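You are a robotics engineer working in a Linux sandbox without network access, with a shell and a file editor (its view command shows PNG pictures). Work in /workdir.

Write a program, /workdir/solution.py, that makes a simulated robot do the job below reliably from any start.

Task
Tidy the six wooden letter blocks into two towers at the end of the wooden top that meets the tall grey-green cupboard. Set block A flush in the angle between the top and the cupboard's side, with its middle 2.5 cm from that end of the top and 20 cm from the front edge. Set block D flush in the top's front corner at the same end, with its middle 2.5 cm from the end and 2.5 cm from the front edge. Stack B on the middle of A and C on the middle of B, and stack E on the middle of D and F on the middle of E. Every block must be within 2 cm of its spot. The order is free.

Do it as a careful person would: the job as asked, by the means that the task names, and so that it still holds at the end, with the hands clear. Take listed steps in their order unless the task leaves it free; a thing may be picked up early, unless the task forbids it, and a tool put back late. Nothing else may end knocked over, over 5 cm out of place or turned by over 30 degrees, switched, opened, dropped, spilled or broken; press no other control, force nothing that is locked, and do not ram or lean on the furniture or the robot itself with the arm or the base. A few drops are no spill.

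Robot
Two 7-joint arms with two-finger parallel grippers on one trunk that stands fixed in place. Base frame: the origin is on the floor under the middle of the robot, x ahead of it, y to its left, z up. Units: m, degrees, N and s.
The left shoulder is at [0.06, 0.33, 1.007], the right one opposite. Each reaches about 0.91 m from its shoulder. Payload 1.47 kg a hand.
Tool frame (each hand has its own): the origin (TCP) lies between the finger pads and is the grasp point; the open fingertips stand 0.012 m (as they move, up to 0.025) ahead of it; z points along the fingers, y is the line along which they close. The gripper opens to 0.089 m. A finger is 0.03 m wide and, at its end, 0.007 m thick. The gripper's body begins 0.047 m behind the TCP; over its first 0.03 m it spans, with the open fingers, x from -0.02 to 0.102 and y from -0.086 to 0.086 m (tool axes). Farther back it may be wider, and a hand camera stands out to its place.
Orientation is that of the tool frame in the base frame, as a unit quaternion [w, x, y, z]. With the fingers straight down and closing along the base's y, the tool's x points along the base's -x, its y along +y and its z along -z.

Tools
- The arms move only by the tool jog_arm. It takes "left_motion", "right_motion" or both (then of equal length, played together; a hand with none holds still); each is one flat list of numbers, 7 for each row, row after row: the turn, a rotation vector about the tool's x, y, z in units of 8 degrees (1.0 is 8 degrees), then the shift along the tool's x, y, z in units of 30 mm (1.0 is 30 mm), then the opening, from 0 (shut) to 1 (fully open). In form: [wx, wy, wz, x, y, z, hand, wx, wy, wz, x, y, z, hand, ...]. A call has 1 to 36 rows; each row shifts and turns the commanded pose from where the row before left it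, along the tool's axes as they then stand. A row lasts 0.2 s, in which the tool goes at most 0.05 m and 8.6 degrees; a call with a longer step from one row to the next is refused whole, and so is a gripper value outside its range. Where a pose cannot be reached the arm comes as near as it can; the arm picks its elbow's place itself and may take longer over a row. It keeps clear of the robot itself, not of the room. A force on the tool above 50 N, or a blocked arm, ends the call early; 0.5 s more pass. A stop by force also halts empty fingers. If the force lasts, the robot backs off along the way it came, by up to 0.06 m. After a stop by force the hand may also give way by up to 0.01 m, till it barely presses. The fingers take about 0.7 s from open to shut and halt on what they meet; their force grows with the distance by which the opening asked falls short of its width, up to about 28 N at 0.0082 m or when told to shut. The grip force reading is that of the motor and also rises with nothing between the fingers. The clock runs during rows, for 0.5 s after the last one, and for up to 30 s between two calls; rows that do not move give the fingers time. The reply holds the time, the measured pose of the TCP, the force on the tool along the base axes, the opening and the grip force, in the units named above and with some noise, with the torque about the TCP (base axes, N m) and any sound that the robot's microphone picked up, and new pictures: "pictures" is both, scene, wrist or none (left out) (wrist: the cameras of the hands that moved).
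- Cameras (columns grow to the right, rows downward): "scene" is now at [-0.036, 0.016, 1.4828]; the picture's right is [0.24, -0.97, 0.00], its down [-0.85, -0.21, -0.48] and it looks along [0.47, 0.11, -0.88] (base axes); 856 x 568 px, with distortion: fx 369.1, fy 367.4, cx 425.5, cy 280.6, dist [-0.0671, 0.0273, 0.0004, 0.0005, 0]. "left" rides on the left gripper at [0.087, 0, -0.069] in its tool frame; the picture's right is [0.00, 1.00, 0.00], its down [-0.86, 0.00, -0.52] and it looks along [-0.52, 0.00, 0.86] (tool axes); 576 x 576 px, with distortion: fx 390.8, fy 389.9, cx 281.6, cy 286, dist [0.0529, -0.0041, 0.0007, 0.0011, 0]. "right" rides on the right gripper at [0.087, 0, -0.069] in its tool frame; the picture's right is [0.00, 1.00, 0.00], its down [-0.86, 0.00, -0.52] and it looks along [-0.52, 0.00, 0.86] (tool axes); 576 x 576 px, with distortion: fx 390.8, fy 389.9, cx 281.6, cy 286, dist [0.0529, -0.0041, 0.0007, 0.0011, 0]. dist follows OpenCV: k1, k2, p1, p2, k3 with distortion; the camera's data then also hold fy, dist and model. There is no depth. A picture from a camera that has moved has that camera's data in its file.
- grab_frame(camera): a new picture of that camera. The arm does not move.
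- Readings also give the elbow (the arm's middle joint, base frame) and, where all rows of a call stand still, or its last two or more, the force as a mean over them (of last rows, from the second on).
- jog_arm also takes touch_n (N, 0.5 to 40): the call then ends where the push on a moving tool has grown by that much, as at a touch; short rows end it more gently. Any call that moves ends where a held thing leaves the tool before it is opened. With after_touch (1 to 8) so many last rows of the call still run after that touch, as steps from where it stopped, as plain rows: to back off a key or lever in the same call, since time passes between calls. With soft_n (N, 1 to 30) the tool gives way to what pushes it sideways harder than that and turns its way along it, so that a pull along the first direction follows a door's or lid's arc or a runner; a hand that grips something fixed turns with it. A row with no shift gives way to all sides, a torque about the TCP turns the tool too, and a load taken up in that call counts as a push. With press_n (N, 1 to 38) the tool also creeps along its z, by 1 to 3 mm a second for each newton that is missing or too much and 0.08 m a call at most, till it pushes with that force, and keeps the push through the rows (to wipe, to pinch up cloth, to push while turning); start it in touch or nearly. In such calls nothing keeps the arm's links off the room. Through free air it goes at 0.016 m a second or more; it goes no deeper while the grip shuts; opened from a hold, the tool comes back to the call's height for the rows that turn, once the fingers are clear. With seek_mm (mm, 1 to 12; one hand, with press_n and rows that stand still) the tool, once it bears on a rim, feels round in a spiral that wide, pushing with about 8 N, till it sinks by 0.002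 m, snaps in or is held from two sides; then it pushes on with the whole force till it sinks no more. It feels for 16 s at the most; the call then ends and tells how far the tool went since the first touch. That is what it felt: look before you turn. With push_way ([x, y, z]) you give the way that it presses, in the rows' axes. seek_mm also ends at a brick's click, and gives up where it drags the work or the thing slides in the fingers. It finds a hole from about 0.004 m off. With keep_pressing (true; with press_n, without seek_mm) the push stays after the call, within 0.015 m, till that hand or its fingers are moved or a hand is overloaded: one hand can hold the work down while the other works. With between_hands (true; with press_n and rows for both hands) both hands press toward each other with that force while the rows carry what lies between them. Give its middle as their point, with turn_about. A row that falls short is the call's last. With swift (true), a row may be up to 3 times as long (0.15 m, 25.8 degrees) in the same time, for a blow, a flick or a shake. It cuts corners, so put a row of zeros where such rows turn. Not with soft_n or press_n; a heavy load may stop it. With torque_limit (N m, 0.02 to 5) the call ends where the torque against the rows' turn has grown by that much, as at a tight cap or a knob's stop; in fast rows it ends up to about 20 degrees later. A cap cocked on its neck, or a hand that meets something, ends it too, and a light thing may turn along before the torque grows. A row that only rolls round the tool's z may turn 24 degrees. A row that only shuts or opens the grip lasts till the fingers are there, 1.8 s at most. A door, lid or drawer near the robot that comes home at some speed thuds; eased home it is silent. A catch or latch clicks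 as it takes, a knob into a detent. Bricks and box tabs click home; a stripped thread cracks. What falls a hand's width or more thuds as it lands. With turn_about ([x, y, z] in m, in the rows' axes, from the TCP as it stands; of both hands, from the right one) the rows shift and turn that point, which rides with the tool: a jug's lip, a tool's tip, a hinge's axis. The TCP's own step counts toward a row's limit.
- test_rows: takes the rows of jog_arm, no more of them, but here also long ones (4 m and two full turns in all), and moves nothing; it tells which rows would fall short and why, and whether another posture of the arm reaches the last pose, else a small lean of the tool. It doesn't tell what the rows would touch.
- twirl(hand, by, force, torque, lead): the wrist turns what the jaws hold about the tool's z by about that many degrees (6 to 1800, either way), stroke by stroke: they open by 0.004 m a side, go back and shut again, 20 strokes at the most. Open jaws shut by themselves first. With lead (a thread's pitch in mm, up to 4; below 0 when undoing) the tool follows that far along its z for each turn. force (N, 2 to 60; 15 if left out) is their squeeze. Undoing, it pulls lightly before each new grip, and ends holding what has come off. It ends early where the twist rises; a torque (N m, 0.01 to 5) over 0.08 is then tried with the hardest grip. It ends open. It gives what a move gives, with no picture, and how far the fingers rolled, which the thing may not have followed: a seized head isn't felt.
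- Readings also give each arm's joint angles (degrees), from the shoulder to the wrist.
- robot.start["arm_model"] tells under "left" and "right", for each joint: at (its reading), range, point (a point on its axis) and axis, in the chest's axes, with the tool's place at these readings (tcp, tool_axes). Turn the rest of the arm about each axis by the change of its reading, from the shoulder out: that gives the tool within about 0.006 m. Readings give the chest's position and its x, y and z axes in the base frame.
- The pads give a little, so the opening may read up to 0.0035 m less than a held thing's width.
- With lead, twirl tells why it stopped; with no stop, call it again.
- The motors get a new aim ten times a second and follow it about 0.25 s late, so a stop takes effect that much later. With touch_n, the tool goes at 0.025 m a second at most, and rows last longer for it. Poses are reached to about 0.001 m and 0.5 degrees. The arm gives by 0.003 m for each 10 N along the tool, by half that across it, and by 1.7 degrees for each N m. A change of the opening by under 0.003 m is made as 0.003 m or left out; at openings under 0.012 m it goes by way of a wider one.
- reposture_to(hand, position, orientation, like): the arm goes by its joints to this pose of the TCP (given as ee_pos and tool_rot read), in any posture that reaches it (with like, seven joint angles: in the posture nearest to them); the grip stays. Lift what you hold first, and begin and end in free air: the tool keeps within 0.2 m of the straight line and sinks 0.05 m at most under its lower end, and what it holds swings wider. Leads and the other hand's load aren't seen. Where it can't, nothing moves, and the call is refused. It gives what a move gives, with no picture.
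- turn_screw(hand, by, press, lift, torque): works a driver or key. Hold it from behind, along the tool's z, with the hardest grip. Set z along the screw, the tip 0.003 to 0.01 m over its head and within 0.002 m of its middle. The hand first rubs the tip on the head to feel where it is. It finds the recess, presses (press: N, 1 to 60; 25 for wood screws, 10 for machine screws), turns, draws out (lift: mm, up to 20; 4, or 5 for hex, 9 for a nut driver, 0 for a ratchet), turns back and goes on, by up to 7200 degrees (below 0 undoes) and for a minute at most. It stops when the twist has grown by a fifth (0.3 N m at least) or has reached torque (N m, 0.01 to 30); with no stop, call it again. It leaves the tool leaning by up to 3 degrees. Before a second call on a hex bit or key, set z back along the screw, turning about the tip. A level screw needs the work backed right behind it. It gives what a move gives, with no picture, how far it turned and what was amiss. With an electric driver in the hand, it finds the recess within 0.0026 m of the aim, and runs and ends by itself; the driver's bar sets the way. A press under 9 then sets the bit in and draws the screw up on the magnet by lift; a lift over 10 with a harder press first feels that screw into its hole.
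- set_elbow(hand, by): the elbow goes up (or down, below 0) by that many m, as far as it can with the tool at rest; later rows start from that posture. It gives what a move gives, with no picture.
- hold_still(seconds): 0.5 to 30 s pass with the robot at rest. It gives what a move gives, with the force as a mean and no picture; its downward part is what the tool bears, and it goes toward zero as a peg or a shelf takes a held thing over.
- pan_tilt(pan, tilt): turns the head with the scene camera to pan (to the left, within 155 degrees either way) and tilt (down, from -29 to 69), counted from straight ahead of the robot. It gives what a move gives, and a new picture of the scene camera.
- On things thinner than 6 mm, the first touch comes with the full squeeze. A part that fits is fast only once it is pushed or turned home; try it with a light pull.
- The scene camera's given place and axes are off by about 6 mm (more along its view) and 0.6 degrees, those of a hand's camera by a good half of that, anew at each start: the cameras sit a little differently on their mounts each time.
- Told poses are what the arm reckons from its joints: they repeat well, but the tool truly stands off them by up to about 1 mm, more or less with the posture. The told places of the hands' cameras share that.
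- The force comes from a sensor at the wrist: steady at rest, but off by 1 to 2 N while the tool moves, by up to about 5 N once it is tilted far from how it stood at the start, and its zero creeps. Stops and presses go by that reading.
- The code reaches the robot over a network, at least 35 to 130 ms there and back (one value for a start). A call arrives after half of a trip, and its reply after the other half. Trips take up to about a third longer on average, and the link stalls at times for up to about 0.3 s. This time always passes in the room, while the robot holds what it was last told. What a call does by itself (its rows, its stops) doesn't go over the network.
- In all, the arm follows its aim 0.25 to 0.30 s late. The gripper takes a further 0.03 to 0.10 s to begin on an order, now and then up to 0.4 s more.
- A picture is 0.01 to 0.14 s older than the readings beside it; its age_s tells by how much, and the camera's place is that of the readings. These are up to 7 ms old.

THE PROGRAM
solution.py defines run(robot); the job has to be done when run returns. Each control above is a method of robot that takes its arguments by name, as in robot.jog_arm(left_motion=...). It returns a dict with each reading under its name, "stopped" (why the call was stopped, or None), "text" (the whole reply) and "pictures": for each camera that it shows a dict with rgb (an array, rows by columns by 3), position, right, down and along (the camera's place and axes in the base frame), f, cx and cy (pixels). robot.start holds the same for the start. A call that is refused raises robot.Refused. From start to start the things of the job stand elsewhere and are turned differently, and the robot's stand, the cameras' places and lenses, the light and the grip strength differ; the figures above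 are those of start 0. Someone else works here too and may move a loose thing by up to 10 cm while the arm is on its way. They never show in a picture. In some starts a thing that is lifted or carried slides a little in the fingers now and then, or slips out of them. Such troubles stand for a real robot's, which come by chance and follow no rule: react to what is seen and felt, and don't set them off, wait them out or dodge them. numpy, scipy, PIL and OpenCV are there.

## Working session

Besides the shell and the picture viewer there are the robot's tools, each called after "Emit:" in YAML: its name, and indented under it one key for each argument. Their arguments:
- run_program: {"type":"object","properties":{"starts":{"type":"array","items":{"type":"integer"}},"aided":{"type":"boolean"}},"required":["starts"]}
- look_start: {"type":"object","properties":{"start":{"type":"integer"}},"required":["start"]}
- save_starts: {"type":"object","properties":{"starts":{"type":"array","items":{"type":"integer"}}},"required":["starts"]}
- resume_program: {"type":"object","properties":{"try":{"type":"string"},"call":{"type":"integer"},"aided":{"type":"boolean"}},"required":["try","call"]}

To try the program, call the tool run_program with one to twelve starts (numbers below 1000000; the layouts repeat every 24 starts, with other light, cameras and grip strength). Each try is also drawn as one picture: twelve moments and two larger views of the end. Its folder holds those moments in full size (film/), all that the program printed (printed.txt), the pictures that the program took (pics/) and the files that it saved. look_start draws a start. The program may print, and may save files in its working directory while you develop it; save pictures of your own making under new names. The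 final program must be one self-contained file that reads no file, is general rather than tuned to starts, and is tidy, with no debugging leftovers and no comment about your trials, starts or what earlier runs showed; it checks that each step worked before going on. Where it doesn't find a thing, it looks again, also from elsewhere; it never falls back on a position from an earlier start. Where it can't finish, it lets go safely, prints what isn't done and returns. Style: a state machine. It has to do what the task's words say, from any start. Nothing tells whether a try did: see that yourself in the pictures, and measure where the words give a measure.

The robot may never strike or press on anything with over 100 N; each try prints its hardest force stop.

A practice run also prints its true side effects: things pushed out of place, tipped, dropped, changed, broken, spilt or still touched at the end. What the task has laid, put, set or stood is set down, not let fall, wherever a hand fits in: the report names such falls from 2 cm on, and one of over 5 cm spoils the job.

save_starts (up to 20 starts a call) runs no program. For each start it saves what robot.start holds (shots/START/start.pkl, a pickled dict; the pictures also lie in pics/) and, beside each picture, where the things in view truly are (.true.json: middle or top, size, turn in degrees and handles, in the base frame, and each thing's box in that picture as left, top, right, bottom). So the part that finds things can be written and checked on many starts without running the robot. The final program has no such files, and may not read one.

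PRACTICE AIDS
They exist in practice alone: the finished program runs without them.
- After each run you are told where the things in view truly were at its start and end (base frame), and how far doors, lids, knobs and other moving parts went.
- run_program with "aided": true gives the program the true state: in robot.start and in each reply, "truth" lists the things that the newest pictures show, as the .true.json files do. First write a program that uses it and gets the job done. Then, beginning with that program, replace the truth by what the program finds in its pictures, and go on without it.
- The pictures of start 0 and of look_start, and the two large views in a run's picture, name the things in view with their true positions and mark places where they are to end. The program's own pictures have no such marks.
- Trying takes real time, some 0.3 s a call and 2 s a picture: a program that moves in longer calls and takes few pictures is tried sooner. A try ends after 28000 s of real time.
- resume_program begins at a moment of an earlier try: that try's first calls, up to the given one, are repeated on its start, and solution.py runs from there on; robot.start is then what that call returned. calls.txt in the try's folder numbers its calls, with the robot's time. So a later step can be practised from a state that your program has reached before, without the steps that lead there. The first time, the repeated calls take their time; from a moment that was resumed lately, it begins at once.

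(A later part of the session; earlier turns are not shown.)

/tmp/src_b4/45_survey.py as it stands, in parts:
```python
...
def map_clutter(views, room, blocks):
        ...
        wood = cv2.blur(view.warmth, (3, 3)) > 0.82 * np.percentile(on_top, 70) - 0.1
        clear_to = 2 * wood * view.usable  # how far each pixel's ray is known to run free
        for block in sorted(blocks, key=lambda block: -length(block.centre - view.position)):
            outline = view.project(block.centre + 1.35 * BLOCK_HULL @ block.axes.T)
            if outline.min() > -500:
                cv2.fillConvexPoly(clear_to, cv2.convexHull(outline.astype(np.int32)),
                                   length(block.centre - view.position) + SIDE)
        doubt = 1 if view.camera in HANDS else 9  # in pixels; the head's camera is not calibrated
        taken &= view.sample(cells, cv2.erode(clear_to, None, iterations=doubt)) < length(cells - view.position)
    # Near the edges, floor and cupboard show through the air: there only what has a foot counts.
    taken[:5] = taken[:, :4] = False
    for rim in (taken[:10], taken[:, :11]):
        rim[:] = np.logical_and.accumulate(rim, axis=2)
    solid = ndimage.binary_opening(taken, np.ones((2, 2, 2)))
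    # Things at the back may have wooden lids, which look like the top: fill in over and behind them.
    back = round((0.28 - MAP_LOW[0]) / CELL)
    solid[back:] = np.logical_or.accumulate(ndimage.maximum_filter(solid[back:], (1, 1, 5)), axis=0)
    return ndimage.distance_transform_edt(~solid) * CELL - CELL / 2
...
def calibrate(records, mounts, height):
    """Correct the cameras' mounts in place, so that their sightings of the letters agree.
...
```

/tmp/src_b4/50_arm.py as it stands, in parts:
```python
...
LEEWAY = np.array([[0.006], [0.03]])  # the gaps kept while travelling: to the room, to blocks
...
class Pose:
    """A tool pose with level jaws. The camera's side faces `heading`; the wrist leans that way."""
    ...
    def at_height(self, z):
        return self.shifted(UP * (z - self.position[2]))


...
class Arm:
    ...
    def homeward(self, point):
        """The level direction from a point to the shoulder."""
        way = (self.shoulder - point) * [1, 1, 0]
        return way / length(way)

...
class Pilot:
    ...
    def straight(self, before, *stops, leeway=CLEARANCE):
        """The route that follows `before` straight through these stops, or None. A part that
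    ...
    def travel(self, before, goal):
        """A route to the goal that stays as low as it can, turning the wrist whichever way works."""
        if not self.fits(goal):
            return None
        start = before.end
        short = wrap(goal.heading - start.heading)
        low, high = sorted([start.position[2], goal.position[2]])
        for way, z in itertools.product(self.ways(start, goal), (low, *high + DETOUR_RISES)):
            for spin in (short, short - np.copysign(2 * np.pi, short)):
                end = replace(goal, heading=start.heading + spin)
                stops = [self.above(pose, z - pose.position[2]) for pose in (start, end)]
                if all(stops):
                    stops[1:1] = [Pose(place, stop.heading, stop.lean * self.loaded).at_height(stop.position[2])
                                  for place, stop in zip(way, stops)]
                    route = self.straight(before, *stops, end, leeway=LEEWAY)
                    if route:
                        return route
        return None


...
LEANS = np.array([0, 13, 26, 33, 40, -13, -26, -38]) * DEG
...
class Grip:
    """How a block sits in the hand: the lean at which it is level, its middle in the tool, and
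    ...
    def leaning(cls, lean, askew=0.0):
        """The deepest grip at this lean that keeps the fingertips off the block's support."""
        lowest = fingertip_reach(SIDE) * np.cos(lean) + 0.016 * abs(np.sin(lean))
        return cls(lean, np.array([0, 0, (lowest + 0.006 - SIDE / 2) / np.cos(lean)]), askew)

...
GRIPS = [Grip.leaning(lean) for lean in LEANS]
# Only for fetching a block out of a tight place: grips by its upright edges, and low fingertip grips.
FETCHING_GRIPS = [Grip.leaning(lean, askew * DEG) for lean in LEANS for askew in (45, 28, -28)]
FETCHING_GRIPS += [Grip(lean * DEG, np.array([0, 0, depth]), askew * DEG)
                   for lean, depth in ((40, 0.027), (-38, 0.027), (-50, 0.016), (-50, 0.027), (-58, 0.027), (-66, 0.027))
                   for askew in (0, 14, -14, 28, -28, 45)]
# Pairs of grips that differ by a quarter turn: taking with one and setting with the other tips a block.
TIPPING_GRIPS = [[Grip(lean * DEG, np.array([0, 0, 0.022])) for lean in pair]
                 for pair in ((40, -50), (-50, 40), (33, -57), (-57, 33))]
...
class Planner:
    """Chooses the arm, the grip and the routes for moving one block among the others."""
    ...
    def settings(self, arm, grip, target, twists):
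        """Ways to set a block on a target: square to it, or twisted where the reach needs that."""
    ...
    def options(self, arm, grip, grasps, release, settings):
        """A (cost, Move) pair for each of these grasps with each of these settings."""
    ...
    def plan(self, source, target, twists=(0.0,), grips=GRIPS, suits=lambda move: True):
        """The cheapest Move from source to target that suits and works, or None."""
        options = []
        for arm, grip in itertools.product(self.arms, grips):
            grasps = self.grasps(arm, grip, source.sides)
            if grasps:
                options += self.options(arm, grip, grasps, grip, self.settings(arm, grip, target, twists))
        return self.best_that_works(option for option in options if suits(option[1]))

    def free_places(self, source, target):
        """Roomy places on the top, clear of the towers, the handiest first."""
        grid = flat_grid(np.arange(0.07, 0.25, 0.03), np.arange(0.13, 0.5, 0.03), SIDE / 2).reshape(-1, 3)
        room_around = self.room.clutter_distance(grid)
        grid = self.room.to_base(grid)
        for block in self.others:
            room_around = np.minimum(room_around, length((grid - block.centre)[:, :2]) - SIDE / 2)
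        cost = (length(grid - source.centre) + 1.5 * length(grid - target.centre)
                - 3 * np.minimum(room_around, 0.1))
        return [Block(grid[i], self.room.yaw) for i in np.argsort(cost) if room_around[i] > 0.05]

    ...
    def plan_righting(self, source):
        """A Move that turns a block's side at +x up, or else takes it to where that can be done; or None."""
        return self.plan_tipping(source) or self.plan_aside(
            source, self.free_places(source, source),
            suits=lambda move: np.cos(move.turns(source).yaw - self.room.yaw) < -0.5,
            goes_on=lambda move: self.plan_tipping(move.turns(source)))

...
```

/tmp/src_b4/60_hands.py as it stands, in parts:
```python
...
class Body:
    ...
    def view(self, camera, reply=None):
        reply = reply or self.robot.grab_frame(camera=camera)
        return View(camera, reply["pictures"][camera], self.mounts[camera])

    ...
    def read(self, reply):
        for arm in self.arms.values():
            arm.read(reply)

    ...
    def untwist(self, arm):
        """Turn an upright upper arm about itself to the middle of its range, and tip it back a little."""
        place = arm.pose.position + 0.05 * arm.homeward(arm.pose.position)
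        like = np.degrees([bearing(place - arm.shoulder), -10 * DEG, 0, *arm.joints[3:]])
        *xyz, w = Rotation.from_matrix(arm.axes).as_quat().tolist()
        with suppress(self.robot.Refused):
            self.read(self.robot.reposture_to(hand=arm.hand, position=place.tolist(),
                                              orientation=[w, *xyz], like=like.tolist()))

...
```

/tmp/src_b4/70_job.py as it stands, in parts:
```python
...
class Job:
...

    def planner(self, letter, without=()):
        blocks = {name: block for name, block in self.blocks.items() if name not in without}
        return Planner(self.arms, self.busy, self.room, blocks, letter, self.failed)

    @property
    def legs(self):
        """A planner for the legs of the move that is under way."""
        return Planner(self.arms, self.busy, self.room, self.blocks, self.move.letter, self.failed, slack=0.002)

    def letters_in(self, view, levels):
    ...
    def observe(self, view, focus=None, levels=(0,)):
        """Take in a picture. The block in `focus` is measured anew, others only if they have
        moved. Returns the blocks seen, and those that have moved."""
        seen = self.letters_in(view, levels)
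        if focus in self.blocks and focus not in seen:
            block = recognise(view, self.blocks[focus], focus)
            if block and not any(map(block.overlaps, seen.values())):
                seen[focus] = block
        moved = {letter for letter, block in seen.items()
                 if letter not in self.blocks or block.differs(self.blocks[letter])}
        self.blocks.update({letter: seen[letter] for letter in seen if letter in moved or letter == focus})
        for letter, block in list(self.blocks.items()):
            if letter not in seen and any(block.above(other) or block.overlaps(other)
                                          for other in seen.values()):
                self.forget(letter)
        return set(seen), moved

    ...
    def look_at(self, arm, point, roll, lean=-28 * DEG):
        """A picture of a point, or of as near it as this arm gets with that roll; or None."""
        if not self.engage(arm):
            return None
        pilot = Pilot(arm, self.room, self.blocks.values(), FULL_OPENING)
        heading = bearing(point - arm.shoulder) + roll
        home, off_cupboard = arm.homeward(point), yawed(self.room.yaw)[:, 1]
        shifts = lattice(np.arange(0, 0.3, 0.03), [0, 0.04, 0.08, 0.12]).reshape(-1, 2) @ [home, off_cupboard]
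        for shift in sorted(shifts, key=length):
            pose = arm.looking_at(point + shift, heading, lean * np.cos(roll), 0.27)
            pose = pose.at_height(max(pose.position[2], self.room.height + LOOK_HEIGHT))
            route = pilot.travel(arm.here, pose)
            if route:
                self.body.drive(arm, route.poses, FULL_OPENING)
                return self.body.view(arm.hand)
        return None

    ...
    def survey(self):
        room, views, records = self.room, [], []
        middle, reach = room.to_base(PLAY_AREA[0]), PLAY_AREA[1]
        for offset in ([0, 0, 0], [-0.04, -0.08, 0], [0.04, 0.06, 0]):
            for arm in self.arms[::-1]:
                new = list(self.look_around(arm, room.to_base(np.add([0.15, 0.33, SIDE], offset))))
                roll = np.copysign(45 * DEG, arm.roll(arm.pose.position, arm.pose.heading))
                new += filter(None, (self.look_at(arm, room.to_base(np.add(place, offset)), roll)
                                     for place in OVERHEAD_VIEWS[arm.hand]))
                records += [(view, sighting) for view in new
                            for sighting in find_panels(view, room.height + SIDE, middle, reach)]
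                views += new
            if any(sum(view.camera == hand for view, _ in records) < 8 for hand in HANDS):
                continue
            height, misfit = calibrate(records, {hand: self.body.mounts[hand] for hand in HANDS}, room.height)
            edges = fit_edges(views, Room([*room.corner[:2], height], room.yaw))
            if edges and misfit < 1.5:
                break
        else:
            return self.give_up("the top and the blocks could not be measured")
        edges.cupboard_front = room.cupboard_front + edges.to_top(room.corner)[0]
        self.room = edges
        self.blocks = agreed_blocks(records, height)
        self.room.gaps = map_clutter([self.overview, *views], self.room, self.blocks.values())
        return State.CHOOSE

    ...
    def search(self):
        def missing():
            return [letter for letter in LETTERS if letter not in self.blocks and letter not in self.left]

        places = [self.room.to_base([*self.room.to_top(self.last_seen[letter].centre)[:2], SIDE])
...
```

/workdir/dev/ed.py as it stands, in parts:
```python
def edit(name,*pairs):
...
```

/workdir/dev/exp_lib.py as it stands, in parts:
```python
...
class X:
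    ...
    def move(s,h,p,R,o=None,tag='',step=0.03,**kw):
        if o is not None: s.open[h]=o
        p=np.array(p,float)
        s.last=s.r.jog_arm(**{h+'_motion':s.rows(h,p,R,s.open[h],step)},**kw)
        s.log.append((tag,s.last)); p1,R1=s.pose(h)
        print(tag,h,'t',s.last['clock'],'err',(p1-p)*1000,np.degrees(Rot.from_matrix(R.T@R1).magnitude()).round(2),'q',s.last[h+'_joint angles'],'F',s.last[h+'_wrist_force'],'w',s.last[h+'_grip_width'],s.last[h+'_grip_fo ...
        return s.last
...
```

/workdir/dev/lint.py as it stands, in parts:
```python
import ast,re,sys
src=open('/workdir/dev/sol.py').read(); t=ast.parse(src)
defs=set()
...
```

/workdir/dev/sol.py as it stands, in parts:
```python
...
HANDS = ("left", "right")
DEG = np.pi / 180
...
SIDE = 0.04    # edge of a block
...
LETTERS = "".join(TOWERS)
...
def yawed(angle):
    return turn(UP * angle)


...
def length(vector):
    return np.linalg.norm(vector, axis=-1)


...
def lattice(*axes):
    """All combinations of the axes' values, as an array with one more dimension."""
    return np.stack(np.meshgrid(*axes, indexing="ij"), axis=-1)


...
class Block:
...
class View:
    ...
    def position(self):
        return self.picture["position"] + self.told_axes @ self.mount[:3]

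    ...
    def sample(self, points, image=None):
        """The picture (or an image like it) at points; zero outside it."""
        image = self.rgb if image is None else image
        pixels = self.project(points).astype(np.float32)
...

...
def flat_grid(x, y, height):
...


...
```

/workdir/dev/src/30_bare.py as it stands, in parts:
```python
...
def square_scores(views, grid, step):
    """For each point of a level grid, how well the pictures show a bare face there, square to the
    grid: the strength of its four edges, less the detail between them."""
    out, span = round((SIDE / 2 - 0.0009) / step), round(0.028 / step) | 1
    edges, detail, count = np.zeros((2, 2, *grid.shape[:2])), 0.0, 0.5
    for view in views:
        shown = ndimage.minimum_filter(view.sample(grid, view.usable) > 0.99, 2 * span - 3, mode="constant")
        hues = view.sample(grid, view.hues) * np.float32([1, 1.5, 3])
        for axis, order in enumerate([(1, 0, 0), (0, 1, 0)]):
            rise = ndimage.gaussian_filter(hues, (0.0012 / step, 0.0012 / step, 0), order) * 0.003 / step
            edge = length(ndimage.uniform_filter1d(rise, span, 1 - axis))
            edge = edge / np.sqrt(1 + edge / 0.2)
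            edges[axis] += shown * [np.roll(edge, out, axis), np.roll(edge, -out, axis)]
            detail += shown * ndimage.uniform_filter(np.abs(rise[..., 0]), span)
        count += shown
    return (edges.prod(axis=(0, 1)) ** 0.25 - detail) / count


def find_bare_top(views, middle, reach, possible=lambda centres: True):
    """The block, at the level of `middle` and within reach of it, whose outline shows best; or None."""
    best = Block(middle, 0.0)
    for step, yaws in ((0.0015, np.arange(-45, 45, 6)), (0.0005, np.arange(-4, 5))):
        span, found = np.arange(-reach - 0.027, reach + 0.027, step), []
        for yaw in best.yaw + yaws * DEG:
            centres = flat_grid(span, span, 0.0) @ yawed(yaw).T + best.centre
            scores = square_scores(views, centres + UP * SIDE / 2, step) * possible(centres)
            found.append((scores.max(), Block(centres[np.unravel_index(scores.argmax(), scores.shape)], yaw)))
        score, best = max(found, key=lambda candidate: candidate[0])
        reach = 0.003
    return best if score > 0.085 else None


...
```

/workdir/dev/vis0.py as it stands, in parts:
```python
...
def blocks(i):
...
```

```bash
cd /workdir; cat > /tmp/e2.py <<'E'
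import sys; sys.path.insert(0,'/workdir/dev')
from ed import edit
edit('30_bare.py',
 ('''        shown = ndimage.minimum_filter(view.sample(grid, view.usable) > 0.99, 2 * span - 3, mode="constant")
''','''        usable = view.sample(grid, view.usable) > 0.99
        shown = ndimage.minimum_filter(usable, 2 * span - 3, mode="constant")
'''),
 ('''            found.append((scores.max(), Block(centres[np.unravel_index(scores.argmax(), scores.shape)], yaw)))
''','''            found.append((scores.max(), Block(centres.reshape(-1, 3)[scores.argmax()], yaw)))
'''))
edit('45_survey.py',
 ('''        taken &= view.sample(cells, cv2.erode(clear_to, None, iterations=doubt)) < length(cells - view.position)
''','''        clear_to = cv2.erode(clear_to, None, iterations=doubt)
        taken &= view.sample(cells, clear_to) < length(cells - view.position)
'''))
edit('50_arm.py',
 ('''                    stops[1:1] = [Pose(place, stop.heading, stop.lean * self.loaded).at_height(stop.position[2])
                                  for place, stop in zip(way, stops)]
                    route = self.straight(before, *stops, end, leeway=LEEWAY)
''','''                    via = [Pose(place, stop.heading, stop.lean * self.loaded).at_height(stop.position[2])
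                           for place, stop in zip(way, stops)]
                    route = self.straight(before, stops[0], *via, stops[1], end, leeway=LEEWAY)
'''),
 (('# Only for fetching','# Pairs of grips'),'''# Only for fetching a block out of a tight place: grips by its upright edges, and low fingertip grips.
FETCHING_GRIPS = [
    *(Grip.leaning(lean, askew * DEG) for lean in LEANS for askew in (45, 28, -28)),
    *(Grip(lean * DEG, np.array([0, 0, depth]), askew * DEG)
      for lean, depth in ((40, 0.027), (-38, 0.027), (-50, 0.016), (-50, 0.027), (-58, 0.027), (-66, 0.027))
      for askew in (0, 14, -14, 28, -28, 45))]
'''.replace('''((40, 0.027), (-38, 0.027), (-50, 0.016), (-50, 0.027), (-58, 0.027), (-66, 0.027))''','''((40, 0.027), (-38, 0.027), (-50, 0.016),
                          (-50, 0.027), (-58, 0.027), (-66, 0.027))''')),
 ('''                options += self.options(arm, grip, grasps, grip, self.settings(arm, grip, target, twists))
''','''                settings = self.settings(arm, grip, target, twists)
                options += self.options(arm, grip, grasps, grip, settings)
'''),
 ('''        grid = flat_grid(np.arange(0.07, 0.25, 0.03), np.arange(0.13, 0.5, 0.03), SIDE / 2).reshape(-1, 3)
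''','''        grid = lattice(np.arange(0.07, 0.25, 0.03), np.arange(0.13, 0.5, 0.03), [SIDE / 2]).reshape(-1, 3)
'''.replace('''        grid = lattice(np.arange(0.07, 0.25, 0.03), np.arange(0.13, 0.5, 0.03), [SIDE / 2]).reshape(-1, 3)
''','''        depths, sideways = np.arange(0.07, 0.25, 0.03), np.arange(0.13, 0.5, 0.03)
        grid = flat_grid(depths, sideways, SIDE / 2).reshape(-1, 3)
''')),
 ('''"""A Move that turns a block's side at +x up, or else takes it to where that can be done; or None."""''',
  '''"""A Move that turns a block's side at +x up, or takes it to where that can be done; or None."""'''))
edit('60_hands.py',
 ('''"""Turn an upright upper arm about itself to the middle of its range, and tip it back a little."""''',
  '''"""Turn an upright upper arm about itself to the middle of its range, and tip it back a bit."""'''))
edit('70_job.py',
 ('''        return Planner(self.arms, self.busy, self.room, self.blocks, self.move.letter, self.failed, slack=0.002)
''','''        return self.planner(self.move.letter, slack=0.002)
'''),
 ('def planner(self, letter, without=()):','def planner(self, letter, without=(), slack=0.0):'),
 ('blocks, letter, self.failed)\n','blocks, letter, self.failed, slack)\n'),
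 ('''        self.blocks.update({letter: seen[letter] for letter in seen if letter in moved or letter == focus})
''','''        self.blocks.update({letter: seen[letter] for letter in seen if letter in moved | {focus}})
'''),
 ('''        home, off_cupboard = arm.homeward(point), yawed(self.room.yaw)[:, 1]
        shifts = lattice(np.arange(0, 0.3, 0.03), [0, 0.04, 0.08, 0.12]).reshape(-1, 2) @ [home, off_cupboard]
        for shift in sorted(shifts, key=length):
''','''        home, off_cupboard = arm.homeward(point), yawed(self.room.yaw)[:, 1]
        shifts = lattice(np.arange(0, 0.3, 0.03), [0, 0.04, 0.08, 0.12]) @ [home, off_cupboard]
        for shift in sorted(shifts.reshape(-1, 3), key=length):
'''),
 ('''            height, misfit = calibrate(records, {hand: self.body.mounts[hand] for hand in HANDS}, room.height)
''','''            mounts = {hand: self.body.mounts[hand] for hand in HANDS}
            height, misfit = calibrate(records, mounts, room.height)
'''),
 ('''            return [letter for letter in LETTERS if letter not in self.blocks and letter not in self.left]
''','''            return [letter for letter in LETTERS if letter not in {*self.blocks, *self.left}]
'''))
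import glob
for p in sorted(glob.glob('/workdir/dev/src/*.py')):
    s=open(p).read().strip('\n')+'\n'
    open(p,'w').write(s if p.endswith('70_job.py') else s+'\n\n')
E
python3 /tmp/e2.py; bash dev/build.sh; awk 'length>105{print FILENAME":"FNR": "length": "$0}' dev/src/*.py; python3 dev/lint.py; OMP_NUM_THREADS=1 python3 dev/t22.py 021 022 025 2>&1 | tail -70
```

```text
unused ['_', '__init__', 'approach', 'check', 'choose', 'dropped', 'find_top', 'finish', 'inspect', 'put_away', 'review', 'search', 'set_down', 'survey']
undefined ['refusal']
['            print(f"Not done: block {letter}, because {reason}.")', '            print("Both towers stand.")']
021_start39 50 A 4 4 top side None | tilt 0 err [-1. -1.] 51/9 51/4 49/16 51/74
021_start39 98 C 4 4 bare side -180 | tilt 90 err [-1. -1.] 51/10 51/32 51/81 51/78
021_start39 117 C 4 4 top side None | tilt 0 err [-1. -0.] 51/24 51/12 37/16 44/67
021_start41 50 A 4 4 top side None | tilt 0 err [1. 0.] 18/8 52/15 52/20 36/62
021_start41 108 C 4 4 top side None | tilt 0 err [-1.  1.] 51/17 51/21 28/16 33/34
021_start50 52 A 4 4 bare side -180 | tilt 90 err [0. 0.] 44/19 51/70 51/72 29/7
021_start50 72 A 4 4 top side None | tilt 0 err [0. 0.] 35/10 48/23 50/15 27/64
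021_start50 115 C 4 4 bare side -180 | tilt 90 err [-1.  1.] 18/21 18/25 51/76 24/52
021_start50 134 C 4 4 top side None | tilt 0 err [-0.  0.] 51/15 25/15 17/10 31/64
022_start40 80 D 4 4 top side None | tilt 0 err [-0.  0.] 51/21 46/10 51/12 50/72
022_start40 98 D 4 4 top side None | tilt 0 err [-0.  1.] 50/15 50/11 56/23 11/33
022_start42 90 D 4 4 bare side 9 | tilt 90 err [-0.  1.] 51/65 50/9 51/20 51/20
022_start42 108 D 4 4 bare side -180 | tilt 90 err [-0.  0.] 51/10 51/15 50/63 51/16
022_start42 126 D 4 4 top side None | tilt 0 err [ 0. -1.] 51/11 50/18 51/22 51/73
022_start43 69 A 4 4 bare side -173 | tilt 90 err [-1.  1.] 6/4 57/16 43/67 9/7
022_start43 93 A 4 4 bare side -176 | tilt 90 err [-1.  1.] 14/26 47/27 48/72 27/37
022_start43 121 A 4 4 bare side -176 | tilt 90 err [-1.  1.] 14/25 48/27 48/69 27/28
022_start43 141 A 4 4 top side None | tilt 0 err [-1. -0.] 50/12 50/13 47/13 24/45
022_start43 224 E 4 4 top side None | tilt 0 err [-2. -0.] 55/15 16/20 10/10 54/83
022_start46 91 D 4 4 bare side -110 | tilt 90 err [-1. -0.] 35/47 50/16 51/16 57/78
022_start46 111 F 4 4 top side None | tilt 0 err [ 0. -1.] 50/11 50/22 51/11 51/64
022_start46 131 D 4 4 bare side 179 | tilt 90 err [-3. -1.] 51/13 50/26 50/67 52/39
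022_start46 155 D 4 4 top side None | tilt 0 err [ 1. -1.] 51/13 51/10 25/9 28/43
022_start46 175 D 4 4 top side None | tilt 0 err [ 1. -1.] 51/25 50/12 29/10 30/50
022_start46 202 E 4 4 top side None | tilt 0 err [ 1. -1.] 51/12 50/13 51/17 43/53
022_start47 71 B 8 7 top side None | tilt 0 err [ 1. -1.] 57/10 56/7 29/24 32/57
022_start47 135 D 4 4 top side None | tilt 0 err [ 0. -0.] 56/16 58/8 -3/16 16/37
022_start49 63 B 8 6 top side None | tilt 0 err [-0. -0.] 53/20 57/12 21/19 16/12
022_start49 90 B 4 4 top side None | tilt 0 err [ 1. -1.] 53/14 51/10 23/23 16/10
022_start49 136 C 4 4 bare side 50 | tilt 90 err [ 0. -1.] 43/13 51/68 50/22 51/23
022_start49 154 C 4 4 top side None | tilt 0 err [ 1. -1.] 51/19 52/12 34/11 36/52
022_start49 195 E 4 4 top side None | tilt 0 err [ 0. -0.] 32/17 49/25 50/18 32/59
022_start51 92 C 4 4 top side None | tilt 0 err [-1.  0.] 35/19 50/17 51/22 15/25
022_start51 122 D 4 4 top side None | tilt 0 err [-0. -1.] 51/9 51/15 33/14 49/73
022_start51 157 E 4 3 bare side 64 | tilt 90 err [-2. -0.] -29/5 50/64 48/20 51/11
022_start51 187 E 4 3 bare side 158 | tilt 90 err [-1. -0.] -29/3 42/68 48/78 50/17
022_start51 209 E 4 4 top side None | tilt 0 err [-1. -0.] 1/7 52/9 49/22 27/53
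025_start65 56 A 8 7 bare side -48 | tilt 90 err [-4.  0.] -4/8 37/29 67/22 49/16
025_start65 93 A 4 4 bare side -151 | tilt 90 err [-2.  1.] 32/22 50/9 48/66 27/10
025_start65 114 A 4 4 top side None | tilt 0 err [-2. -0.] 35/16 51/9 42/11 15/35
025_start67 60 A 8 5 top side -92 | tilt 90 err [-0. -1.] 59/10 50/76 21/10 61/23
025_start67 88 A 4 4 top side -90 | tilt 90 err [-0. -1.] 56/6 12/28 9/8 54/16
025_start67 162 F 4 4 top side None | tilt 0 err [0. 0.] 51/9 50/7 51/9 41/58
```

```bash
cd /workdir; cp dev/sol.py solution.py; python3 -m py_compile solution.py; md5sum solution.py
```

```text
c852a6b52ba07030f601fa9a4a15ab3c  solution.py
```

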